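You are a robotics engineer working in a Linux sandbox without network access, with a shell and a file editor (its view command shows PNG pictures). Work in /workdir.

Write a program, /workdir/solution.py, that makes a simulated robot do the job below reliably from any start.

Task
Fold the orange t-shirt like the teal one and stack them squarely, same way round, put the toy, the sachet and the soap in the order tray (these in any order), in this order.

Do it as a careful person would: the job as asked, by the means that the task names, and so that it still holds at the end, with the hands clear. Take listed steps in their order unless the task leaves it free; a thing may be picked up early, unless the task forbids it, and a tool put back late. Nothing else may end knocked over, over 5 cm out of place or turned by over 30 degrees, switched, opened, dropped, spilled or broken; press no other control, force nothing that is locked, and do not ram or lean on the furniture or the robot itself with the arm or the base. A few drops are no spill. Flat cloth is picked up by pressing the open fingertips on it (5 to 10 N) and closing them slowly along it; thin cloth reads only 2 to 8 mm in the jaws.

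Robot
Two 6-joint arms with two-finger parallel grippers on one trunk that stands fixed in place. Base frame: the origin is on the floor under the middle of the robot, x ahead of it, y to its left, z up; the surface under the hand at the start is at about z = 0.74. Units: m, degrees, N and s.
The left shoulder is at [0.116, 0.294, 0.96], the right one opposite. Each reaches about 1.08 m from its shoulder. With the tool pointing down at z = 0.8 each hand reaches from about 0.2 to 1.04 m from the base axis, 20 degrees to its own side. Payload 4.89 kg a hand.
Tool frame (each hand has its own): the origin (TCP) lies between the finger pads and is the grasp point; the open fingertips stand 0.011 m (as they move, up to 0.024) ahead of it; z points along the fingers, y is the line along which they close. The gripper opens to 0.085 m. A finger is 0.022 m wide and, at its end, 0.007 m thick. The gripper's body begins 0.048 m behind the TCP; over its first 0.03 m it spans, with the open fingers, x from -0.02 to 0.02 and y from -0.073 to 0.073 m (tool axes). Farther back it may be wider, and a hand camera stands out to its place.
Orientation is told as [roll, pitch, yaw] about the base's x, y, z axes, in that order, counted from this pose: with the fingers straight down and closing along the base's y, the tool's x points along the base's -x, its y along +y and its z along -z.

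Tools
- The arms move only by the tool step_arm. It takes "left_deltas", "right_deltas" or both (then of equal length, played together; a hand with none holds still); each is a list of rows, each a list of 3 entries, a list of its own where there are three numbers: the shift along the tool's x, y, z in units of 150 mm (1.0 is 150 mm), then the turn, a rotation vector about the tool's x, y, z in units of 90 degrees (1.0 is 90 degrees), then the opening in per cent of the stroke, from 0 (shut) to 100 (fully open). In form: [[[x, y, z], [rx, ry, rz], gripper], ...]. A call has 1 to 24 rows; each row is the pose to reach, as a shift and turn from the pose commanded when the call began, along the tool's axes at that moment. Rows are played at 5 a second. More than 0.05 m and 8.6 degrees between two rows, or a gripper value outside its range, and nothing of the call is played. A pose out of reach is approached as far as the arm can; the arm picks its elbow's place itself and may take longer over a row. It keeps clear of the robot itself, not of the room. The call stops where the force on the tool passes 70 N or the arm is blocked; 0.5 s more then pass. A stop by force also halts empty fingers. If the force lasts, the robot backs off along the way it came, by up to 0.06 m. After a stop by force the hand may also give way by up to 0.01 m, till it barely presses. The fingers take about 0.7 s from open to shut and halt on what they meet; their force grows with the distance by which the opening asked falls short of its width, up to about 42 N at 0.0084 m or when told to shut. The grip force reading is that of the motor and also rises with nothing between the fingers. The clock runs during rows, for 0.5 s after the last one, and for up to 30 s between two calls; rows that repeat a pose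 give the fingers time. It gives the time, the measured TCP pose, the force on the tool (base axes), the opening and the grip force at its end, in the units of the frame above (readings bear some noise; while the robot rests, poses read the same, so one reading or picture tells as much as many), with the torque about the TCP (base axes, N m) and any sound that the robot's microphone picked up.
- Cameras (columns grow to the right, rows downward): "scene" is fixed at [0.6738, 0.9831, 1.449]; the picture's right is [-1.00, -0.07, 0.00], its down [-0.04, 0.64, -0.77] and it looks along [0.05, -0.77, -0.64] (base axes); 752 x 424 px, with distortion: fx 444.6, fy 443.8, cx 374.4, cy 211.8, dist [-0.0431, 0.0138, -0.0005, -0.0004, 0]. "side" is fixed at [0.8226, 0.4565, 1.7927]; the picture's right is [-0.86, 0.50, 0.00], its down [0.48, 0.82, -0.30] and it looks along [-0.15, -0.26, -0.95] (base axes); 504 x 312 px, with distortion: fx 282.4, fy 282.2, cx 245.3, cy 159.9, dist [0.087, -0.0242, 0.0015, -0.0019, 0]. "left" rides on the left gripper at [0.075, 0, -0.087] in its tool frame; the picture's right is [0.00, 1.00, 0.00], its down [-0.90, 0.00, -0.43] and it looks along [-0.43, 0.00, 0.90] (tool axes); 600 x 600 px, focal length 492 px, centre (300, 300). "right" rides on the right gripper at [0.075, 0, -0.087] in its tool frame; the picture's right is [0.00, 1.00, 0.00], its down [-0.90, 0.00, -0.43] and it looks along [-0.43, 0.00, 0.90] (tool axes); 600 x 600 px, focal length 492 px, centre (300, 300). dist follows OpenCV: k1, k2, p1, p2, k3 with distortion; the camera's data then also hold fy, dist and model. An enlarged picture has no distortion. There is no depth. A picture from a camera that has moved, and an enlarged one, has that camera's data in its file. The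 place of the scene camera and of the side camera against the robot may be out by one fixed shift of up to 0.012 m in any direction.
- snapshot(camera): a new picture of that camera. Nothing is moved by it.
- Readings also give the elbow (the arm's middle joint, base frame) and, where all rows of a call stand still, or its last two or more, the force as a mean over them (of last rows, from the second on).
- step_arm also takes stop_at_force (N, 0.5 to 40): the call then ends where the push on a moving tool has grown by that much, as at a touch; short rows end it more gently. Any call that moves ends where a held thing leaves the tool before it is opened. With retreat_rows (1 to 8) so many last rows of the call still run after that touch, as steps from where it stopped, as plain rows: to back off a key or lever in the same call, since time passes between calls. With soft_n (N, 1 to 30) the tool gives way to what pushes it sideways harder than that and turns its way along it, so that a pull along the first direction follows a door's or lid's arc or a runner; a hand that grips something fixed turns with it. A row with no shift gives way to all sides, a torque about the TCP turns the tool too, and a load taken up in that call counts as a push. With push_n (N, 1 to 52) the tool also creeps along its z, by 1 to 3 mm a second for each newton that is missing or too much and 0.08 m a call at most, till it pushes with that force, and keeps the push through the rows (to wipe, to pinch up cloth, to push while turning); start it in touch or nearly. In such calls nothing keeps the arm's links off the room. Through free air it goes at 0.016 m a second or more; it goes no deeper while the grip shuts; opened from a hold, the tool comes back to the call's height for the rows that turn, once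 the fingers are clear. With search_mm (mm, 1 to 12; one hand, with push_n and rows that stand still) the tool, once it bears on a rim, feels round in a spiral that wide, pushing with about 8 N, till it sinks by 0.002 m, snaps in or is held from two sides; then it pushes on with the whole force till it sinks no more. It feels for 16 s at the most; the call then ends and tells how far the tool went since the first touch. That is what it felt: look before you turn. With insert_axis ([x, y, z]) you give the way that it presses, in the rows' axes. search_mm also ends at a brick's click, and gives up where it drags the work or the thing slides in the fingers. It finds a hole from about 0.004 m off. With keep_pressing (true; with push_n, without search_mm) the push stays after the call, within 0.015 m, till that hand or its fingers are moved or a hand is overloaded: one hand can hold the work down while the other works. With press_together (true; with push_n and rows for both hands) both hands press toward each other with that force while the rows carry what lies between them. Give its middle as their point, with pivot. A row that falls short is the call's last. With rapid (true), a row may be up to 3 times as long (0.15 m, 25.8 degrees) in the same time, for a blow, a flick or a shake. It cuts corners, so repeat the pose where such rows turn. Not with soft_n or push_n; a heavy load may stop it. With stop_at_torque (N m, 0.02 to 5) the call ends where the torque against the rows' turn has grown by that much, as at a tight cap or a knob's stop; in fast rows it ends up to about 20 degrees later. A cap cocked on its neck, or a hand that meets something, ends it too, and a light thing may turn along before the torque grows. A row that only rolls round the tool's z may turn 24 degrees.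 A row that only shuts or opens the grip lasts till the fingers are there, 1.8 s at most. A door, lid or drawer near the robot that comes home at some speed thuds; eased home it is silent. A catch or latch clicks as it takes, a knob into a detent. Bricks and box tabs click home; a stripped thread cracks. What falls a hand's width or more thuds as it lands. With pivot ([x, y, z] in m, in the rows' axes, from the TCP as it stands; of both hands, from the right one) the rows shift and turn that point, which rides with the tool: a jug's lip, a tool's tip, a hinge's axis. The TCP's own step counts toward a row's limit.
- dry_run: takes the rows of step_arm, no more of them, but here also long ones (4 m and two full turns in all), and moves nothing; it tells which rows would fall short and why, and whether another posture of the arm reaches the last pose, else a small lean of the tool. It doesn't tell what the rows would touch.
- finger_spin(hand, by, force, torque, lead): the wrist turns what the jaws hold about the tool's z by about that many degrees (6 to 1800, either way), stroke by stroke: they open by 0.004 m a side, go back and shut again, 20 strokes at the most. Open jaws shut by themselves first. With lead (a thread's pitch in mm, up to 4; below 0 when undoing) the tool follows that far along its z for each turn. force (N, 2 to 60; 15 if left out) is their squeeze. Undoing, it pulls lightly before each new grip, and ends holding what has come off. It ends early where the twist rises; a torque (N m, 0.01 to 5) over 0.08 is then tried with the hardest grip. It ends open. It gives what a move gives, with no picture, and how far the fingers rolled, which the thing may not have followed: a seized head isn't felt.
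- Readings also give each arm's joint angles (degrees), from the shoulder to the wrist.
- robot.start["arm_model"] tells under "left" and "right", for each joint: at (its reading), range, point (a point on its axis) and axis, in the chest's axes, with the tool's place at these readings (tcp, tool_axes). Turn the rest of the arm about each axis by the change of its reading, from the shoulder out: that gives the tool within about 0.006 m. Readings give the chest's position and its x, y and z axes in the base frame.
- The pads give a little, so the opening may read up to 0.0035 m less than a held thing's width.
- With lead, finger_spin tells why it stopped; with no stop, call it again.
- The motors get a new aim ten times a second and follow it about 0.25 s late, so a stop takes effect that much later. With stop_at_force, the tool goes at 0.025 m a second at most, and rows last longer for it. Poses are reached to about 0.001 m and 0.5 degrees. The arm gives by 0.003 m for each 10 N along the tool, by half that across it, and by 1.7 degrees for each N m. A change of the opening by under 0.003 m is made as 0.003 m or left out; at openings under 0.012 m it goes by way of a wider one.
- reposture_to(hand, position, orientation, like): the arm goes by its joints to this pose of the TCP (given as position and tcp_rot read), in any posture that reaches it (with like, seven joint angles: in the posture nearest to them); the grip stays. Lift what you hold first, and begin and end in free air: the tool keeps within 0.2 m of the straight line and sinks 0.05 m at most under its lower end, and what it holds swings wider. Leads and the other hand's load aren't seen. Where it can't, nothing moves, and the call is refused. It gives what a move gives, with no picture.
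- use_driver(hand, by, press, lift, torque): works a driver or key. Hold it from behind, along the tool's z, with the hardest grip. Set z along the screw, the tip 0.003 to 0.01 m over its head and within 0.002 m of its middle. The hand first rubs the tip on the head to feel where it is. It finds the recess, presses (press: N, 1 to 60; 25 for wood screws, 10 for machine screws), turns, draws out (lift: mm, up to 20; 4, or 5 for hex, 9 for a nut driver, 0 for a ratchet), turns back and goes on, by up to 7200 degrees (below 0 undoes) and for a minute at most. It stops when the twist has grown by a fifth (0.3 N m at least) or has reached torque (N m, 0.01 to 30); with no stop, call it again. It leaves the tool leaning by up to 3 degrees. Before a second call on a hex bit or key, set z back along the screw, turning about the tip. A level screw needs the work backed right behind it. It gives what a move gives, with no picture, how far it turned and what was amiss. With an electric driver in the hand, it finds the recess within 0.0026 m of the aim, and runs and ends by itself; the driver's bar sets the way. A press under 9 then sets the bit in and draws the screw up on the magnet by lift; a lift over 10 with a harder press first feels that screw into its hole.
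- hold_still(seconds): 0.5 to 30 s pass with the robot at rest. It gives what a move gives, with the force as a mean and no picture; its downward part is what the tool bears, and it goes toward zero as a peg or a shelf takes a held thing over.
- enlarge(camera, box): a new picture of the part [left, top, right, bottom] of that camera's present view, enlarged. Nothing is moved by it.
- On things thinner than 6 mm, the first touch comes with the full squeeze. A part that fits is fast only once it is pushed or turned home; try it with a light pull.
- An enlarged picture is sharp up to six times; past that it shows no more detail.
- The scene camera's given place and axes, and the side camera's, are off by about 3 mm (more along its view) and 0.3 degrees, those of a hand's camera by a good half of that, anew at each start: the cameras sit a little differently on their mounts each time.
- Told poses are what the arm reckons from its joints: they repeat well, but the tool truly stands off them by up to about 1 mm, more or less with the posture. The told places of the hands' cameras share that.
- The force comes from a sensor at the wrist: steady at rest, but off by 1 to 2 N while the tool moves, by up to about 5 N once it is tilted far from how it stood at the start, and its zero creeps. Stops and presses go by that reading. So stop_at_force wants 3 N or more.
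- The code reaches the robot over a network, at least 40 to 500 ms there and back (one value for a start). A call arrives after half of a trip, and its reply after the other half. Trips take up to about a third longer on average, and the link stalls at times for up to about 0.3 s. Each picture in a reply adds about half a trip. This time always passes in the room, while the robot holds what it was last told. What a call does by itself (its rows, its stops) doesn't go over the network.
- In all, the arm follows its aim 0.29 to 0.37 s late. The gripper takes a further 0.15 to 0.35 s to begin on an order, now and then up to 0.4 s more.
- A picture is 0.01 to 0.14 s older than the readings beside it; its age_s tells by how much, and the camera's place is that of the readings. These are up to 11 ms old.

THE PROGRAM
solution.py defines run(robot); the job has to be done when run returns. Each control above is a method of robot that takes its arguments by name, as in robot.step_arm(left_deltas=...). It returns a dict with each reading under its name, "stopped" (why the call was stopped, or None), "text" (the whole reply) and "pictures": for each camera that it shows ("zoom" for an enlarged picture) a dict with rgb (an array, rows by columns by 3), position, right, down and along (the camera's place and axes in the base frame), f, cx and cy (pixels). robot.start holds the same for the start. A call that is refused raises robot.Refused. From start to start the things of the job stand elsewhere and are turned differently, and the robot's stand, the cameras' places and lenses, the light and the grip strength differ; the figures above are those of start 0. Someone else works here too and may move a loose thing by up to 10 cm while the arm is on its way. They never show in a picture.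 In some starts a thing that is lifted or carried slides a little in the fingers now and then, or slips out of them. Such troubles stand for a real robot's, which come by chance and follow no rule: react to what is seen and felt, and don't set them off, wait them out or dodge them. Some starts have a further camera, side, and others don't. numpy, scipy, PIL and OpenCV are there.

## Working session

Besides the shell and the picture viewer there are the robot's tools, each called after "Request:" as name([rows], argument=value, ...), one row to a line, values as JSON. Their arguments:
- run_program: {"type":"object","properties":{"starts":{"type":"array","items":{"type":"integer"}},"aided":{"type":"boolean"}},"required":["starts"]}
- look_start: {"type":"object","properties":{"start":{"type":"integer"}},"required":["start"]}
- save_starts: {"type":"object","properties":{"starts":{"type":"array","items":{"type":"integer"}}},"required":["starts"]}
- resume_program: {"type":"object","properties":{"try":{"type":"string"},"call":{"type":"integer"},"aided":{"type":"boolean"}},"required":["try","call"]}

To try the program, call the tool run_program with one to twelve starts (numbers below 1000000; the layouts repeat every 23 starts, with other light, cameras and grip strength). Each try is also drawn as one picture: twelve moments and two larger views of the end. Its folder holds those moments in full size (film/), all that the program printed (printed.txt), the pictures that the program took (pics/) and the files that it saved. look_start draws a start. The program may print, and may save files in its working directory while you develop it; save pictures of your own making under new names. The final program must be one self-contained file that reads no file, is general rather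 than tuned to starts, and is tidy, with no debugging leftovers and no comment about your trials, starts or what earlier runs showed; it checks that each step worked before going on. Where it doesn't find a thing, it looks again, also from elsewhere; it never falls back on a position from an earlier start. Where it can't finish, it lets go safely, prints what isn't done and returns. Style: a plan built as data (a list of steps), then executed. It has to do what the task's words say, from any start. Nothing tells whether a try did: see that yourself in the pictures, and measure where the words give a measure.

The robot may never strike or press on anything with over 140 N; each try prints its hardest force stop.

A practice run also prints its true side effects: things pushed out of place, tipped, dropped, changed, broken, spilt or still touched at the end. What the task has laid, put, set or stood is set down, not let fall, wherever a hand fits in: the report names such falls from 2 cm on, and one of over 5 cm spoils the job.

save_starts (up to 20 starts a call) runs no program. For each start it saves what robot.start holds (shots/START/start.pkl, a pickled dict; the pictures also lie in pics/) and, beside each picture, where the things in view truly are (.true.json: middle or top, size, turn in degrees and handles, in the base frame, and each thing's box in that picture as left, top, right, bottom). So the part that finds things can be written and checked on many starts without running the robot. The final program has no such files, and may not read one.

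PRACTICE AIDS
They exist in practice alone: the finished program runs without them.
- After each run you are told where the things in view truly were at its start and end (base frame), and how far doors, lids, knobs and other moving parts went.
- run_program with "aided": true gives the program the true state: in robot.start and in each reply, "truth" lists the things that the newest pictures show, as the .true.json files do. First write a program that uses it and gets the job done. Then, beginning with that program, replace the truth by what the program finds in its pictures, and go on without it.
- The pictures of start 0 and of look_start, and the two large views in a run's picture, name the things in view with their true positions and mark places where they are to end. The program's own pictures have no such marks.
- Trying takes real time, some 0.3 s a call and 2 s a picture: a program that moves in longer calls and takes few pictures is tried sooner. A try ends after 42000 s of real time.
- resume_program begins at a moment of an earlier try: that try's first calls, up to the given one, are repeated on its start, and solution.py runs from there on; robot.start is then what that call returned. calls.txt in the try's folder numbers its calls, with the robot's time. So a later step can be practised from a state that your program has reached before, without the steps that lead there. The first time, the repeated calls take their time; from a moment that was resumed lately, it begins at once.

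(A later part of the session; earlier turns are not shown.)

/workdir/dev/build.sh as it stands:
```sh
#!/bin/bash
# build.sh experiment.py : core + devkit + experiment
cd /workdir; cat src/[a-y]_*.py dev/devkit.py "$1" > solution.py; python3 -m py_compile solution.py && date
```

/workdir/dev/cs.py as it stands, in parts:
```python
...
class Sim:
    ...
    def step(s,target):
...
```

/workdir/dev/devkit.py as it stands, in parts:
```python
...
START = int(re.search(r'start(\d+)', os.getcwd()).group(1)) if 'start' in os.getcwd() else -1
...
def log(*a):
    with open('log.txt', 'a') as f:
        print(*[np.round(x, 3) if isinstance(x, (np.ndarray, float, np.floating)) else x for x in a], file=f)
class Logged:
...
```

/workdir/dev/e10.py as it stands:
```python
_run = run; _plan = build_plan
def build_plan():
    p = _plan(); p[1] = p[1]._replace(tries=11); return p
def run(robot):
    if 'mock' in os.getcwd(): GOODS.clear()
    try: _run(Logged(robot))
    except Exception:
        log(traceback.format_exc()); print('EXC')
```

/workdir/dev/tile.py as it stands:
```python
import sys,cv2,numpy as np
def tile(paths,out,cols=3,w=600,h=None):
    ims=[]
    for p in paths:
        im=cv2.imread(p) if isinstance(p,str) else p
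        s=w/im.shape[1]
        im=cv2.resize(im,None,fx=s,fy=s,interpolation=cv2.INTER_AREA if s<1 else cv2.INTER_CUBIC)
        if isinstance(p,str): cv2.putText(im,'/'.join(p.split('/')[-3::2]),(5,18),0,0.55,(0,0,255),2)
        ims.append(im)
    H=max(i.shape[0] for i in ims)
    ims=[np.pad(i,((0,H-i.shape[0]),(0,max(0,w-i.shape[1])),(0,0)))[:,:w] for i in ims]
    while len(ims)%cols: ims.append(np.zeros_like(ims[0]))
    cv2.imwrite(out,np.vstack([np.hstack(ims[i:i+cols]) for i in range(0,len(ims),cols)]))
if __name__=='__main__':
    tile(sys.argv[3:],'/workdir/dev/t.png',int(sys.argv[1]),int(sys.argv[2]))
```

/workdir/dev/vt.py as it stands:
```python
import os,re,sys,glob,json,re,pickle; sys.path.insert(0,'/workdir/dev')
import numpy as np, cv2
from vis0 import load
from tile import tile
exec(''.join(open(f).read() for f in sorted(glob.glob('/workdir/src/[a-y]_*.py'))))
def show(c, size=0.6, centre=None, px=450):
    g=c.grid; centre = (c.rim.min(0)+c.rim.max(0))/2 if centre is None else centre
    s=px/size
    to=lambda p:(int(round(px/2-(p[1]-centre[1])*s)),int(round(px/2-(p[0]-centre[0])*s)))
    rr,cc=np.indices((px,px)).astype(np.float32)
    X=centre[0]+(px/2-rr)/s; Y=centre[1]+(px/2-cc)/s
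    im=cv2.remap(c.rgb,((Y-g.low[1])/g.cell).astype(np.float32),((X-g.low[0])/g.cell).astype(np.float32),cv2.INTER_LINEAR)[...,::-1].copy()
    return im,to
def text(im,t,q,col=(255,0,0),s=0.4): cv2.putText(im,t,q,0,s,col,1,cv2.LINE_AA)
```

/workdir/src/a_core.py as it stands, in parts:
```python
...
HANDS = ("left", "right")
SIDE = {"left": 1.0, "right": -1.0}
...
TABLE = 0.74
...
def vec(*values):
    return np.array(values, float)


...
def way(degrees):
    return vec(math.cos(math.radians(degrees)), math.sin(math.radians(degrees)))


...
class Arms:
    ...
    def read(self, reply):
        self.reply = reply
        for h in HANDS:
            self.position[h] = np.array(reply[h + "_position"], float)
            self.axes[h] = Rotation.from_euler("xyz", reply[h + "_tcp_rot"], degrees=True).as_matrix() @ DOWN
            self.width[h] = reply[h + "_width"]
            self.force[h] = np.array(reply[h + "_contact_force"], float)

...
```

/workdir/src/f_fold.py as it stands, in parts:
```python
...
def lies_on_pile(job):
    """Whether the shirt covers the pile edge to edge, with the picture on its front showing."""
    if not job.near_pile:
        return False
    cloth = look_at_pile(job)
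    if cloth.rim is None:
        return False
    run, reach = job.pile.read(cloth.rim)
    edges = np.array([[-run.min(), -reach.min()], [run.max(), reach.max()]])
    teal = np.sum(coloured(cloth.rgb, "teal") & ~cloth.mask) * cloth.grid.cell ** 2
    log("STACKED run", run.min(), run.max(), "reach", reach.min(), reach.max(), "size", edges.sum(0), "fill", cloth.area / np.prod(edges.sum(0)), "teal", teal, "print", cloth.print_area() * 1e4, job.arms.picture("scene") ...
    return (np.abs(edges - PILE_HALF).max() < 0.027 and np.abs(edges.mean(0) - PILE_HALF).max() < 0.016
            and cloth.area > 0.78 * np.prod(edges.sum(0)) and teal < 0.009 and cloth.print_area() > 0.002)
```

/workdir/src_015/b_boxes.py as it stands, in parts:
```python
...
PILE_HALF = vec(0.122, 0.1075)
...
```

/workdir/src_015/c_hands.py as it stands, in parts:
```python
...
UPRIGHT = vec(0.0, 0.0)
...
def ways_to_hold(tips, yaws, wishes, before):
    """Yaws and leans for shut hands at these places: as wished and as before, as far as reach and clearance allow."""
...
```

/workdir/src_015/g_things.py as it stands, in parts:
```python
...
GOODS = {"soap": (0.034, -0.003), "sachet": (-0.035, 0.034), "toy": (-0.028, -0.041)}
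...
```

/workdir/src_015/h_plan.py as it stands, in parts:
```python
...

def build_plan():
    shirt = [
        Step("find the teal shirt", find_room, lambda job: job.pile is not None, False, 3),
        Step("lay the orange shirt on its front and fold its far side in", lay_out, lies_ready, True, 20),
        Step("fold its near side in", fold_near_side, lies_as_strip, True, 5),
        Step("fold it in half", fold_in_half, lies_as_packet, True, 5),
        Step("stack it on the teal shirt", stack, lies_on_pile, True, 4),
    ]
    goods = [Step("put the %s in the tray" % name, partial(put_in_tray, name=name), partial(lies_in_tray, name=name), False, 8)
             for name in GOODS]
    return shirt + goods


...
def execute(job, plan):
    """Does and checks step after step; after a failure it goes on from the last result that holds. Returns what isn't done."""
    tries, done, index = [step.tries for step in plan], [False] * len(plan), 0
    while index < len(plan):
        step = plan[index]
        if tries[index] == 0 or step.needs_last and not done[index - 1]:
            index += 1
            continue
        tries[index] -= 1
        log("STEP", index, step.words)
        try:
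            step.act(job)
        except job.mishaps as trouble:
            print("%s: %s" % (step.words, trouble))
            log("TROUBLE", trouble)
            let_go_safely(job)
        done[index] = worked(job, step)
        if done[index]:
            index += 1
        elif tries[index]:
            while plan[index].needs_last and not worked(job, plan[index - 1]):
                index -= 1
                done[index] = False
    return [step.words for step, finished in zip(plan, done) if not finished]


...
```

```bash
cd /workdir; python3 dev/stk.py 015 4 400 69 70 71 72 74; cat dev/seq.py | head -40
```

```text
# seq.py RUN cols px slice starts... : each round's view with tips and the chosen hold
exec(open('/workdir/dev/vt.py').read())
run=sys.argv[1]; cols,px=map(int,sys.argv[2:4]); sel=eval('slice('+sys.argv[4]+')'); ims=[]
for s in sys.argv[5:]:
    d=f'/workdir/runs/{run}_start{s}'; cnt=0; want=[]
    for l in open(d+'/log.txt'):
        if re.match(r'\[\d+\] snapshot right',l): cnt+=1
        if l.startswith('HOLD'): want.append((cnt,l.split()[1],eval(re.search(r'\[\[.*?\]\]',l).group(0))))
    for n,kind,P in want[sel]:
        f=sorted(glob.glob(d+'/pics/*_right.png'))[n]
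        c=Cloth(load(f),WORK,0.743); im,to=show(c,0.62,px=px); im=np.clip(im*(215/np.percentile(im[...,2],85)),0,255).astype(np.uint8)
        text(im,f'{s}:{f.split("/")[-1][:3]} {kind} {c.area:.3f}',(4,14),(0,0,255),0.45)
        for t in c.tips(): cv2.circle(im,to(t.point),2,(255,0,0),-1)
        for p,k in zip(P,'LR'): cv2.circle(im,to(p),7,(0,160,0),1); text(im,k,(to(p)[0]+7,to(p)[1]),(0,120,0))
        ims.append(im)
tile(ims,'/workdir/dev/t.png',cols,px)
```

View /workdir/dev/t.png

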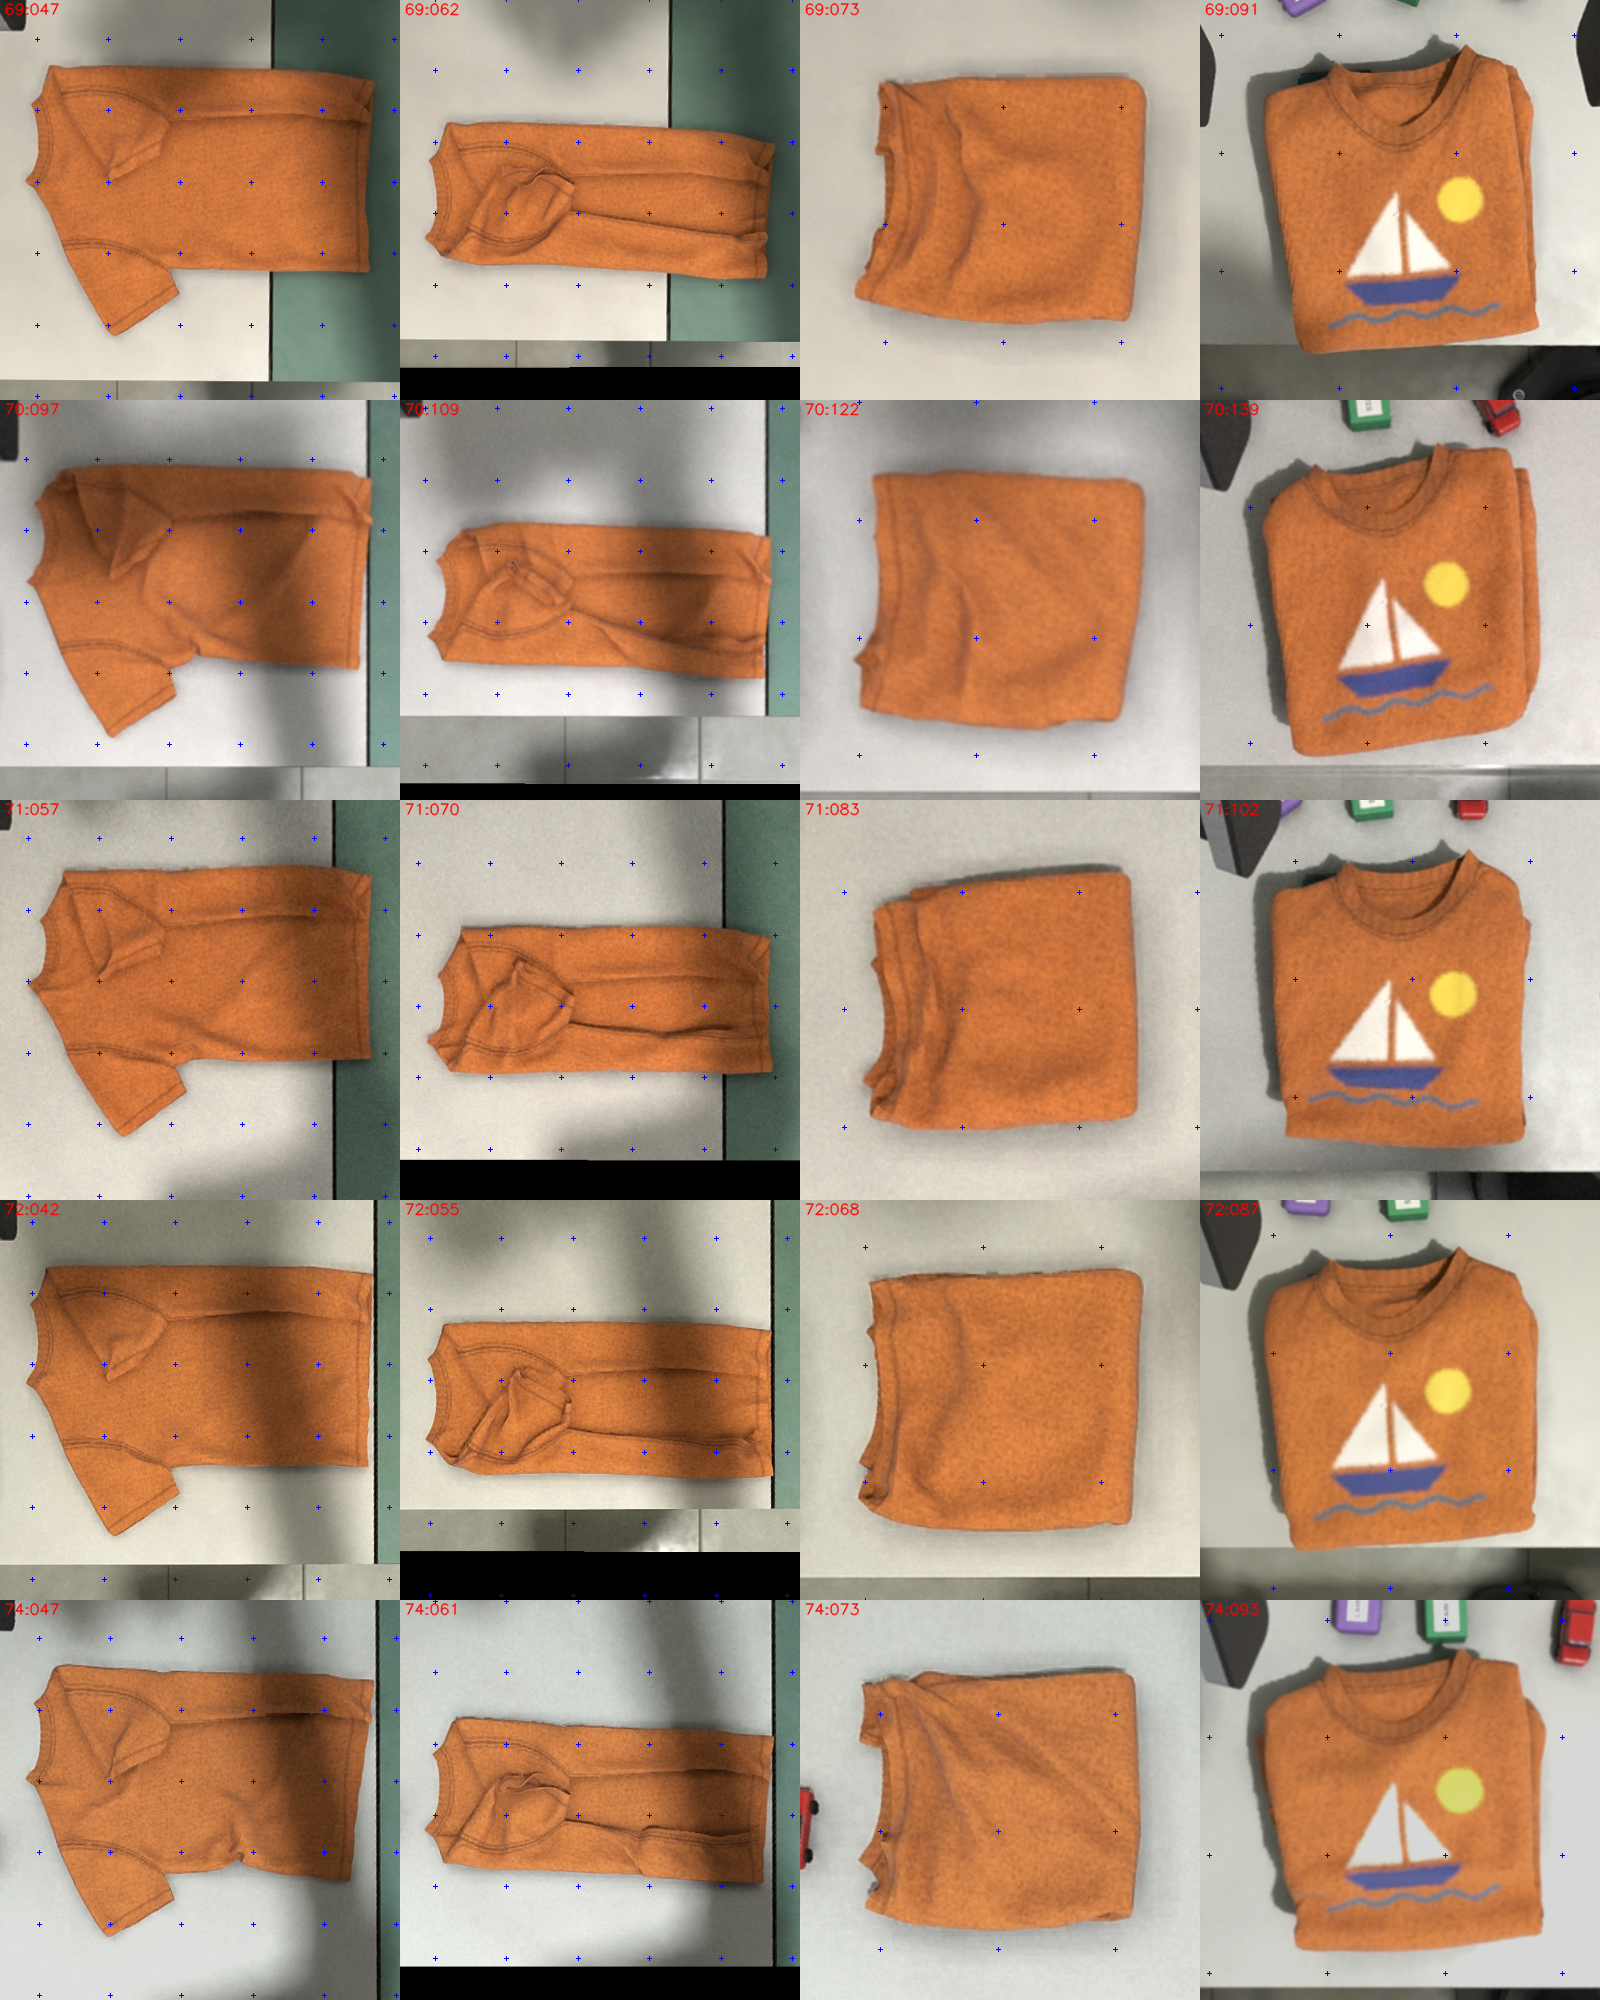

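```bash
cd /workdir; python3 - <<'E'
def sub(f,a,b):
    s=open(f).read(); assert s.count(a)==1,(f,a,s.count(a)); open(f,'w').write(s.replace(a,b))
sub('src/f_fold.py','''np.abs(edges - PILE_HALF).max() < 0.027 and np.abs(edges.mean(0) - PILE_HALF).max() < 0.016''','''np.abs(edges - PILE_HALF).max() < 0.025 and np.abs(edges.sum(0) - 2 * PILE_HALF).max() < 0.025''')
sub('src/h_plan.py','''def build_plan():
''','''def build_plan():
    """The goods are gone through twice, since one may lie in the way of another."""
''')
sub('src/h_plan.py','name=name), False, 8)','name=name), False, 5)')
sub('src/h_plan.py','return shirt + goods\n','return shirt + goods + goods\n')
sub('src/h_plan.py','''    return [step.words for step, finished in zip(plan, done) if not finished]''','''    outcome = {step.words: finished for step, finished in zip(plan, done)}
    return [words for words, finished in outcome.items() if not finished]''')
E
dev/build.sh dev/e10.py; cat dev/mock.py; time python3 dev/m5.py 0 1 2 3 4 5 6 7 8 9 10 11
```

```text
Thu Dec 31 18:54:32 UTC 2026
"""kinematic stand-in for the robot; pictures come from a callback"""
import sys,os,pickle,json,glob,numpy as np
from scipy.spatial.transform import Rotation as Ro
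sys.path.insert(0,'/workdir/dev'); from vis0 import load
DOWN=np.diag([-1.,1,-1])
class Mock:
    class Refused(Exception): pass
    def __init__(s,start,pic,ns):
        s.start=pickle.load(open(f'/workdir/shots/{start}/start.pkl','rb')); s.pic=pic; s.ns=ns
        th={}
        for f in glob.glob(f'/workdir/shots/{start}/pics/*.true.json'):
            for t in json.load(open(f))['things']: th[t['name']]=t
        s.start['truth']=list(th.values()); s.t=0
        s.p={h:np.array(s.start[h+'_position']) for h in('left','right')}
        s.a={h:Ro.from_euler('xyz',s.start[h+'_tcp_rot'],degrees=True).as_matrix()@DOWN for h in s.p}
        s.o={h:100 for h in s.p}
    def reply(s,**k):
        r=dict(stopped=None,text='',t=round(s.t,1),pictures={},truth=s.start['truth']); r.update(k)
        for h in s.p:
            r[h+'_position']=s.p[h].round(4).tolist(); r[h+'_tcp_rot']=Ro.from_matrix(s.a[h]@DOWN).as_euler('xyz',degrees=True).tolist()
            r[h+'_width']=max(0.004,round(s.o[h]*0.00085,4)); r[h+'_contact_force']=[0,0,0]; r[h+'_grasp_force']=20
        return r
    def dry_run(s,**k): return s.reply()
    def hold_still(s,seconds): s.t+=seconds; return s.reply()
    def step_arm(s,left_deltas=None,right_deltas=None,rapid=False,stop_at_force=None,**k):
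        D={h:d for h,d in(('left',left_deltas),('right',right_deltas)) if d}
        n=len(list(D.values())[0]); assert 1<=n<=24 and all(len(d)==n for d in D.values())
        p0={h:s.p[h].copy() for h in D}; a0={h:s.a[h].copy() for h in D}; warn=[]; stopped=None
        for i in range(n):
            for h,d in D.items():
                p=p0[h]+a0[h]@np.array(d[i][0])*0.15; a=a0[h]@Ro.from_rotvec(np.array(d[i][1])*90,degrees=True).as_matrix()
                m=3 if rapid else 1
                assert np.linalg.norm(p-s.p[h])<=0.05*m and np.degrees(Ro.from_matrix(s.a[h].T@a).magnitude())<=8.6*m,('row too long',h,i)
                s.p[h],s.a[h],s.o[h]=p,a,d[i][2]
                P=s.ns['Posture'](h,p,a,s.o[h]); st,ro=P.stretch[0],P.roll[0]; low=(P.balls[0,6:,2]-P.RADII[6:]).min()-0.74
                if st>0.815 or st<0.2 or abs(ro)>172 or low<0.008: warn.append(f'REACH {h} row {i} {st:.3f} {low:.3f} {ro:.0f}')
            g=s.ns['gap_between'](*[s.ns['Posture'](h,s.p[h],s.a[h],s.o[h]).balls[0] for h in('left','right')])
            if g<0.015: warn.append(f'GAP row {i} {g:.3f}')
            if stop_at_force and len(D)==2 and np.linalg.norm(s.p['left']-s.p['right'])>getattr(s,'taut',0.44): stopped='force'; break
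        s.t+=0.2*n+0.8
        return s.reply(text='\n'.join(warn[:3]),stopped=stopped)
    def snapshot(s,camera):
        s.t+=0.3
        return s.reply(pictures={camera:s.pic(s,camera)})
def setup(start):
    d=f'/tmp/mock/000_start{start}'; os.makedirs(d,exist_ok=True); os.chdir(d)
    if os.path.exists('log.txt'): os.remove('log.txt')
    ns={}; exec(compile(open('/workdir/solution.py').read(),'solution.py','exec'),ns); return ns
all done
S0; S1; HOLD cornersN ; S1; HOLD flankl ; S2; S3; S4; 
== 0 104
all done
S0; S1; HOLD cornersN ; S1; HOLD flankl ; S2; S3; S4; 
== 1 104
all done
S0; S1; HOLD cornersN ; S1; HOLD flankl ; S2; S3; S4; 
   [65] 4r t=99 ['REACH left row 0 0.197 0.131 -65','REACH left row 1 0.197 0.133 -66']

== 2 106
all done
S0; S1; HOLD cornersN ; S1; HOLD flankl ; S2; S3; S4; 
== 3 102
all done
S0; S1; HOLD cornersN ; S1; HOLD flankl ; S2; S3; S4; 
== 4 106
all done
S0; S1; HOLD cornersN ; S1; HOLD flankl ; S2; S3; S4; 
   [64] 4r t=97 ['REACH left row 0 0.197 0.133 -64','REACH left row 1 0.197 0.135 -65']

== 5 103
all done
S0; S1; HOLD cornersN ; S1; HOLD flankl ; S2; S3; S4; 
== 6 104
all done
S0; S1; HOLD cornersN ; S1; HOLD flankl ; S2; S3; S4; 
== 7 103
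all done
S0; S1; HOLD cornersN ; S1; HOLD flankl ; S2; S3; S4; 
== 8 103
all done
S0; S1; HOLD cornersN ; S1; HOLD flankl ; S2; S3; S4; 
== 9 102
all done
S0; S1; HOLD cornersN ; S1; HOLD flankl ; S2; S3; S4; 
== 10 102
all done
S0; S1; HOLD cornersN ; S1; HOLD flankl ; S2; S3; S4; 
== 11 103
real	0m57.483s
user	0m54.043s
sys	0m3.997s
```

```bash
cd /workdir; MIRROR=1 python3 dev/m5.py 0 1 2 3 4 5 6 7 8 9 10 11; grep -h "HOLD" runs/015_start*/log.txt | awk '{print $2}' | sort | uniq -c;  for s in 69 70 71 72 73 74 75 76 77 78 79 80; do echo $s $(grep -h "HOLD" runs/015_start$s/log.txt | awk '{print $2}'); done
```

```text
all done
S0; S1; HOLD cornersN ; S1; HOLD flankr ; S1; HOLD shouldersl ; S1; HOLD flankl ; S2; S3; S4; 
== 0 143
all done
S0; S1; HOLD cornersN ; S1; HOLD flankr ; S1; HOLD shouldersl ; S1; HOLD flankl ; S2; S3; S4; 
== 1 141
all done
S0; S1; HOLD cornersN ; S1; HOLD flankr ; S1; HOLD shouldersl ; S1; HOLD flankl ; S2; S3; S4; 
   [87] 4r t=13 ['REACH left row 0 0.197 0.131 -65','REACH left row 1 0.197 0.133 -66']

== 2 145
all done
S0; S1; HOLD cornersN ; S1; HOLD flankr ; S1; HOLD shouldersl ; S1; HOLD flankl ; S2; S3; S4; 
== 3 141
all done
S0; S1; HOLD cornersN ; S1; HOLD flankr ; S1; HOLD shouldersl ; S1; HOLD flankl ; S2; S3; S4; 
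== 4 145
all done
S0; S1; HOLD cornersN ; S1; HOLD flankr ; S1; HOLD shouldersl ; S1; HOLD flankl ; S2; S3; S4; 
   [86] 4r t=13 ['REACH left row 0 0.197 0.133 -64','REACH left row 1 0.197 0.135 -65']

== 5 143
all done
S0; S1; HOLD cornersN ; S1; HOLD flankr ; S1; HOLD shouldersl ; S1; HOLD flankl ; S2; S3; S4; 
== 6 143
all done
S0; S1; HOLD cornersN ; S1; HOLD flankr ; S1; HOLD shouldersl ; S1; HOLD flankl ; S2; S3; S4; 
== 7 142
all done
S0; S1; HOLD cornersN ; S1; HOLD flankr ; S1; HOLD shouldersl ; S1; HOLD flankl ; S2; S3; S4; 
== 8 143
all done
S0; S1; HOLD cornersN ; S1; HOLD flankr ; S1; HOLD shouldersl ; S1; HOLD flankl ; S2; S3; S4; 
== 9 141
all done
S0; S1; HOLD cornersN ; S1; HOLD flankr ; S1; HOLD shouldersl ; S1; HOLD flankl ; S2; S3; S4; 
== 10 141
all done
S0; S1; HOLD cornersN ; S1; HOLD flankr ; S1; HOLD shouldersl ; S1; HOLD flankl ; S2; S3; S4; 
== 11 142
     15 cornersN
     18 flankl
      2 flankr
      7 shouldersl
      1 shouldersr
69 cornersN flankl
70 cornersN shouldersl flankl flankl flankl
71 cornersN shouldersl flankl
72 cornersN flankl
73 cornersN shouldersr flankr shouldersl cornersN flankl shouldersl flankl flankl flankl
74 cornersN flankl
75 cornersN flankl flankl
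76 cornersN flankl
77 cornersN shouldersl cornersN cornersN flankr shouldersl flankl
78 cornersN shouldersl flankl
79 cornersN flankl
80 cornersN flankl
```

```bash
cd /workdir; cat > dev/t11.py <<'E'
exec(open('/workdir/dev/vt.py').read())
for near in (0.48,0.55,0.64):
  for left in (0.12,0.07):
    for cuff_hand in HANDS:
        side=SIDE[cuff_hand]; depth,y=0.43,left-0.24+0.03*side
        end = vec(min(near + depth - 0.03, 0.97), y, TABLE + 0.011); start = vec(end[0] - depth - 0.09, y, TABLE + depth)
        level, aslant = way(SHOULDER_SLANT * side)
        def station(part, span):
            up, ahead = way(90 * part)
            half = span / 2 * vec(-aslant * ahead, level, -aslant * up)
            return {h: start + part * (end - start) + SIDE[h] * half for h in HANDS}
        for yaws in ({'left':90,'right':-90},{'left':-90,'right':90}):
            before={h:UPRIGHT for h in HANDS}; out=[]
            for part,span in ((0,0.3),(0,0.6),(0.5,0.31),(1,0.31)):
                c=ways_to_hold(station(part,span),yaws,{h:UPRIGHT for h in HANDS},before)
                if c is None: out.append(None); continue
                before={h:c[h][1] for h in HANDS}; out.append([np.round(c[h][1]).tolist() for h in HANDS])
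            print(near,left,cuff_hand,yaws['left'],out, [np.round(station(1,0.31)[h][:2],2).tolist() for h in HANDS])
E
python3 dev/t11.py; python3 dev/seq.py 015 5 330 None 70 71 73 77 78
```

```text
0.48 0.12 left 90 [[[0.0, 0.0], [0.0, 0.0]], [[0.0, 0.0], [0.0, 0.0]], [[0.0, 0.0], [0.0, 0.0]], [[0.0, 0.0], [0.0, 0.0]]] [[0.83, 0.06], [0.93, -0.24]]
0.48 0.12 left -90 [[[0.0, 0.0], [0.0, 0.0]], [[0.0, 0.0], [0.0, 0.0]], [[0.0, 0.0], [0.0, 0.0]], [[0.0, 0.0], [0.0, 0.0]]] [[0.83, 0.06], [0.93, -0.24]]
0.48 0.12 right 90 [[[0.0, 0.0], [0.0, 0.0]], [[0.0, 0.0], [0.0, 0.0]], [[0.0, 0.0], [0.0, 0.0]], [[15.0, 0.0], [0.0, 0.0]]] [[0.93, -0.0], [0.83, -0.3]]
0.48 0.12 right -90 [[[0.0, 0.0], [0.0, 0.0]], [[0.0, 0.0], [0.0, 0.0]], [[0.0, 0.0], [0.0, 0.0]], [[15.0, 0.0], [0.0, 0.0]]] [[0.93, -0.0], [0.83, -0.3]]
0.48 0.07 left 90 [[[0.0, 0.0], [0.0, 0.0]], [[0.0, 0.0], [0.0, 0.0]], [[0.0, 0.0], [0.0, 0.0]], [[0.0, 0.0], [0.0, 0.0]]] [[0.83, 0.01], [0.93, -0.29]]
0.48 0.07 left -90 [[[0.0, 0.0], [0.0, 0.0]], [[0.0, 0.0], [0.0, 0.0]], [[0.0, 0.0], [0.0, 0.0]], [[0.0, 0.0], [0.0, 0.0]]] [[0.83, 0.01], [0.93, -0.29]]
0.48 0.07 right 90 [[[0.0, 0.0], [0.0, 0.0]], [[0.0, 0.0], [0.0, 0.0]], [[0.0, 0.0], [0.0, 0.0]], [[20.0, 0.0], [0.0, 0.0]]] [[0.93, -0.05], [0.83, -0.35]]
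0.48 0.07 right -90 [[[0.0, 0.0], [0.0, 0.0]], [[0.0, 0.0], [0.0, 0.0]], [[0.0, 0.0], [0.0, 0.0]], [[20.0, 0.0], [0.0, 0.0]]] [[0.93, -0.05], [0.83, -0.35]]
0.55 0.12 left 90 [[[0.0, 0.0], [0.0, 0.0]], [[0.0, 0.0], [0.0, 0.0]], [[0.0, 0.0], [0.0, 0.0]], [[4.0, 3.0], [8.0, 6.0]]] [[0.9, 0.06], [1.0, -0.24]]
0.55 0.12 left -90 [[[0.0, 0.0], [0.0, 0.0]], [[0.0, 0.0], [0.0, 0.0]], [[0.0, 0.0], [0.0, 0.0]], [[4.0, 3.0], [8.0, 6.0]]] [[0.9, 0.06], [1.0, -0.24]]
0.55 0.12 right 90 [[[0.0, 0.0], [0.0, 0.0]], [[0.0, 0.0], [0.0, 0.0]], [[0.0, 0.0], [0.0, 0.0]], [[32.0, 0.0], [0.0, 0.0]]] [[1.0, -0.0], [0.9, -0.3]]
0.55 0.12 right -90 [[[0.0, 0.0], [0.0, 0.0]], [[0.0, 0.0], [0.0, 0.0]], [[0.0, 0.0], [0.0, 0.0]], [[32.0, 0.0], [0.0, 0.0]]] [[1.0, -0.0], [0.9, -0.3]]
0.55 0.07 left 90 [[[0.0, 0.0], [0.0, 0.0]], [[0.0, 0.0], [0.0, 0.0]], [[0.0, 0.0], [0.0, 0.0]], [[4.0, -3.0], [8.0, 6.0]]] [[0.9, 0.01], [1.0, -0.29]]
0.55 0.07 left -90 [[[0.0, 0.0], [0.0, 0.0]], [[0.0, 0.0], [0.0, 0.0]], [[0.0, 0.0], [0.0, 0.0]], [[4.0, -3.0], [8.0, 6.0]]] [[0.9, 0.01], [1.0, -0.29]]
0.55 0.07 right 90 [[[0.0, 0.0], [0.0, 0.0]], [[0.0, 0.0], [0.0, 0.0]], [[0.0, 0.0], [0.0, 0.0]], [[31.0, -26.0], [0.0, 0.0]]] [[1.0, -0.05], [0.9, -0.35]]
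0.55 0.07 right -90 [[[0.0, 0.0], [0.0, 0.0]], [[0.0, 0.0], [0.0, 0.0]], [[0.0, 0.0], [0.0, 0.0]], [[31.0, -26.0], [0.0, 0.0]]] [[1.0, -0.05], [0.9, -0.35]]
0.64 0.12 left 90 [[[0.0, 0.0], [0.0, 0.0]], [[0.0, 0.0], [0.0, 0.0]], [[0.0, 0.0], [0.0, 0.0]], [[5.0, 0.0], [15.0, 0.0]]] [[0.92, 0.06], [1.02, -0.24]]
0.64 0.12 left -90 [[[0.0, 0.0], [0.0, 0.0]], [[0.0, 0.0], [0.0, 0.0]], [[0.0, 0.0], [0.0, 0.0]], [[5.0, 0.0], [15.0, 0.0]]] [[0.92, 0.06], [1.02, -0.24]]
0.64 0.12 right 90 [[[0.0, 0.0], [0.0, 0.0]], [[0.0, 0.0], [0.0, 0.0]], [[0.0, 0.0], [0.0, 0.0]], [[40.0, 0.0], [0.0, 0.0]]] [[1.02, -0.0], [0.92, -0.3]]
0.64 0.12 right -90 [[[0.0, 0.0], [0.0, 0.0]], [[0.0, 0.0], [0.0, 0.0]], [[0.0, 0.0], [0.0, 0.0]], [[40.0, 0.0], [0.0, 0.0]]] [[1.02, -0.0], [0.92, -0.3]]
0.64 0.07 left 90 [[[0.0, 0.0], [0.0, 0.0]], [[0.0, 0.0], [0.0, 0.0]], [[0.0, 0.0], [0.0, 0.0]], [[10.0, 0.0], [11.0, 10.0]]] [[0.92, 0.01], [1.02, -0.29]]
0.64 0.07 left -90 [[[0.0, 0.0], [0.0, 0.0]], [[0.0, 0.0], [0.0, 0.0]], [[0.0, 0.0], [0.0, 0.0]], [[10.0, 0.0], [11.0, 10.0]]] [[0.92, 0.01], [1.02, -0.29]]
0.64 0.07 right 90 [[[0.0, 0.0], [0.0, 0.0]], [[0.0, 0.0], [0.0, 0.0]], [[0.0, 0.0], [0.0, 0.0]], [[37.0, -31.0], [0.0, 0.0]]] [[1.02, -0.05], [0.92, -0.35]]
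0.64 0.07 right -90 [[[0.0, 0.0], [0.0, 0.0]], [[0.0, 0.0], [0.0, 0.0]], [[0.0, 0.0], [0.0, 0.0]], [[37.0, -31.0], [0.0, 0.0]]] [[1.02, -0.05], [0.92, -0.35]]
```

View /workdir/dev/t.png

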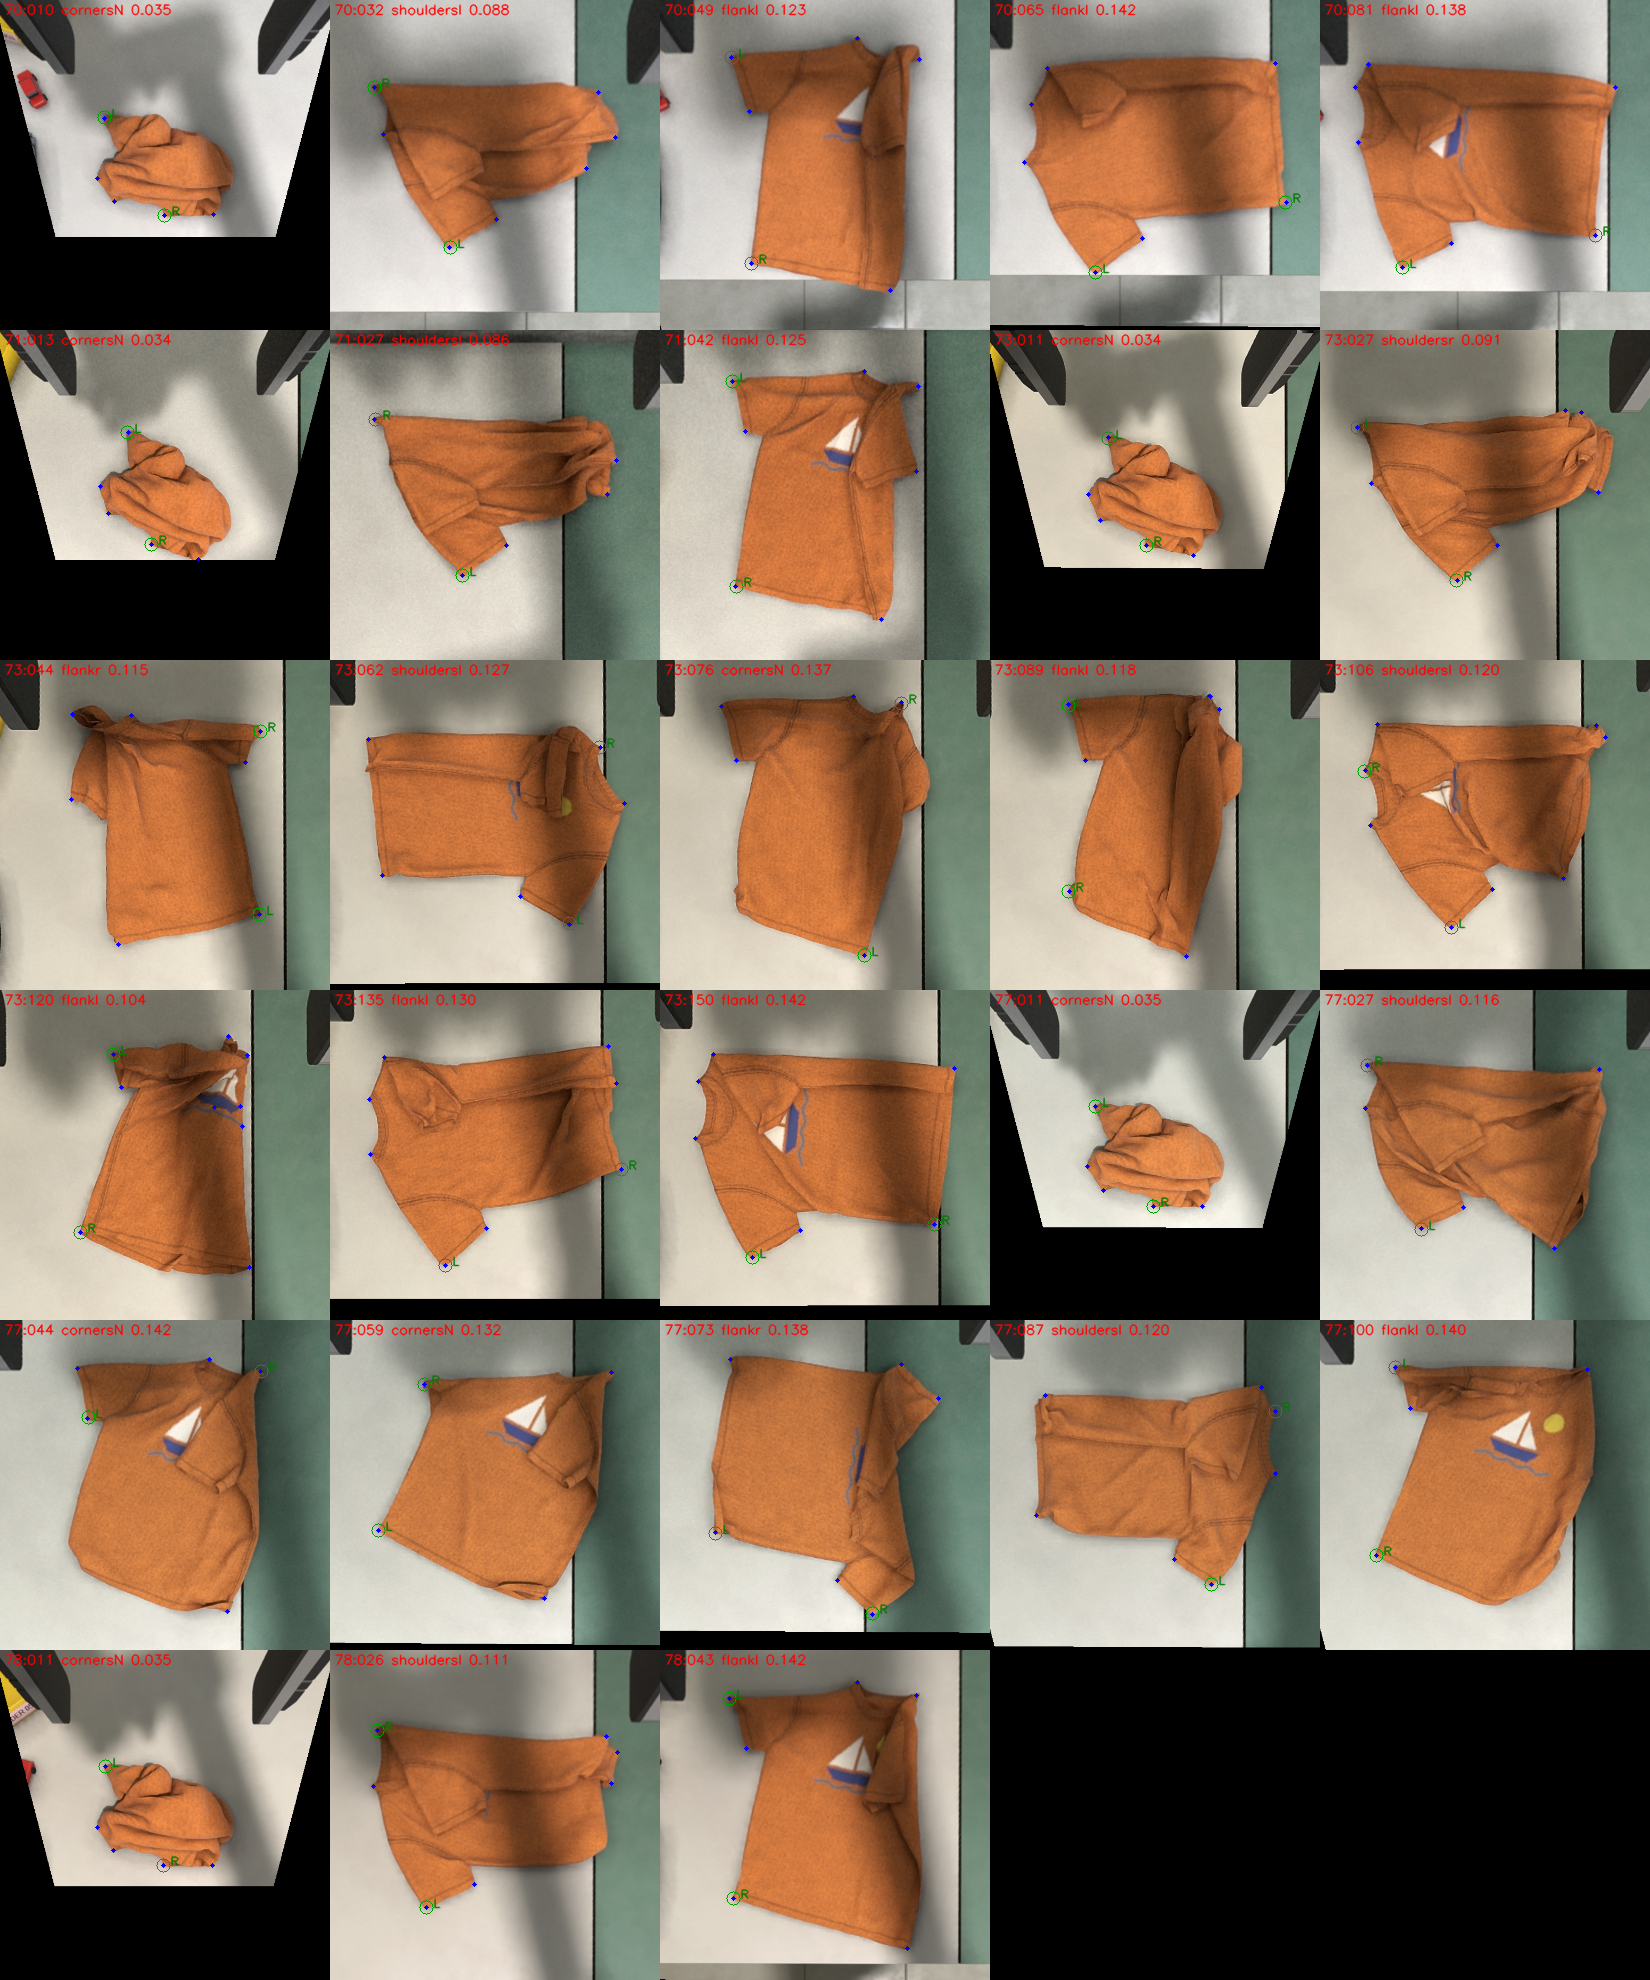

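```bash
cd /workdir; cp -r src src_016; cat > dev/e11.py <<'E'
_run = run; _plan = build_plan; _on_pile = lies_on_pile; _count = []
def lies_on_pile(job):
    good = _on_pile(job); _count.append(good)
    return good and (START not in (92, 98) or len(_count) > 1)
def build_plan():
    p = _plan(); p[1] = p[1]._replace(tries=11); p[4] = p[4]._replace(tries=2); return p
def run(robot):
    if 'mock' in os.getcwd(): GOODS.clear()
    try: _run(Logged(robot))
    except Exception:
        log(traceback.format_exc()); print('EXC')
E
dev/build.sh dev/e11.py; python3 dev/m5.py 0 1
```

```text
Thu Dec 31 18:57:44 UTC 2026
all done
S0; S1; HOLD cornersN ; S1; HOLD flankl ; S2; S3; S4; 
== 0 104
all done
S0; S1; HOLD cornersN ; S1; HOLD flankl ; S2; S3; S4; 
== 1 104
```

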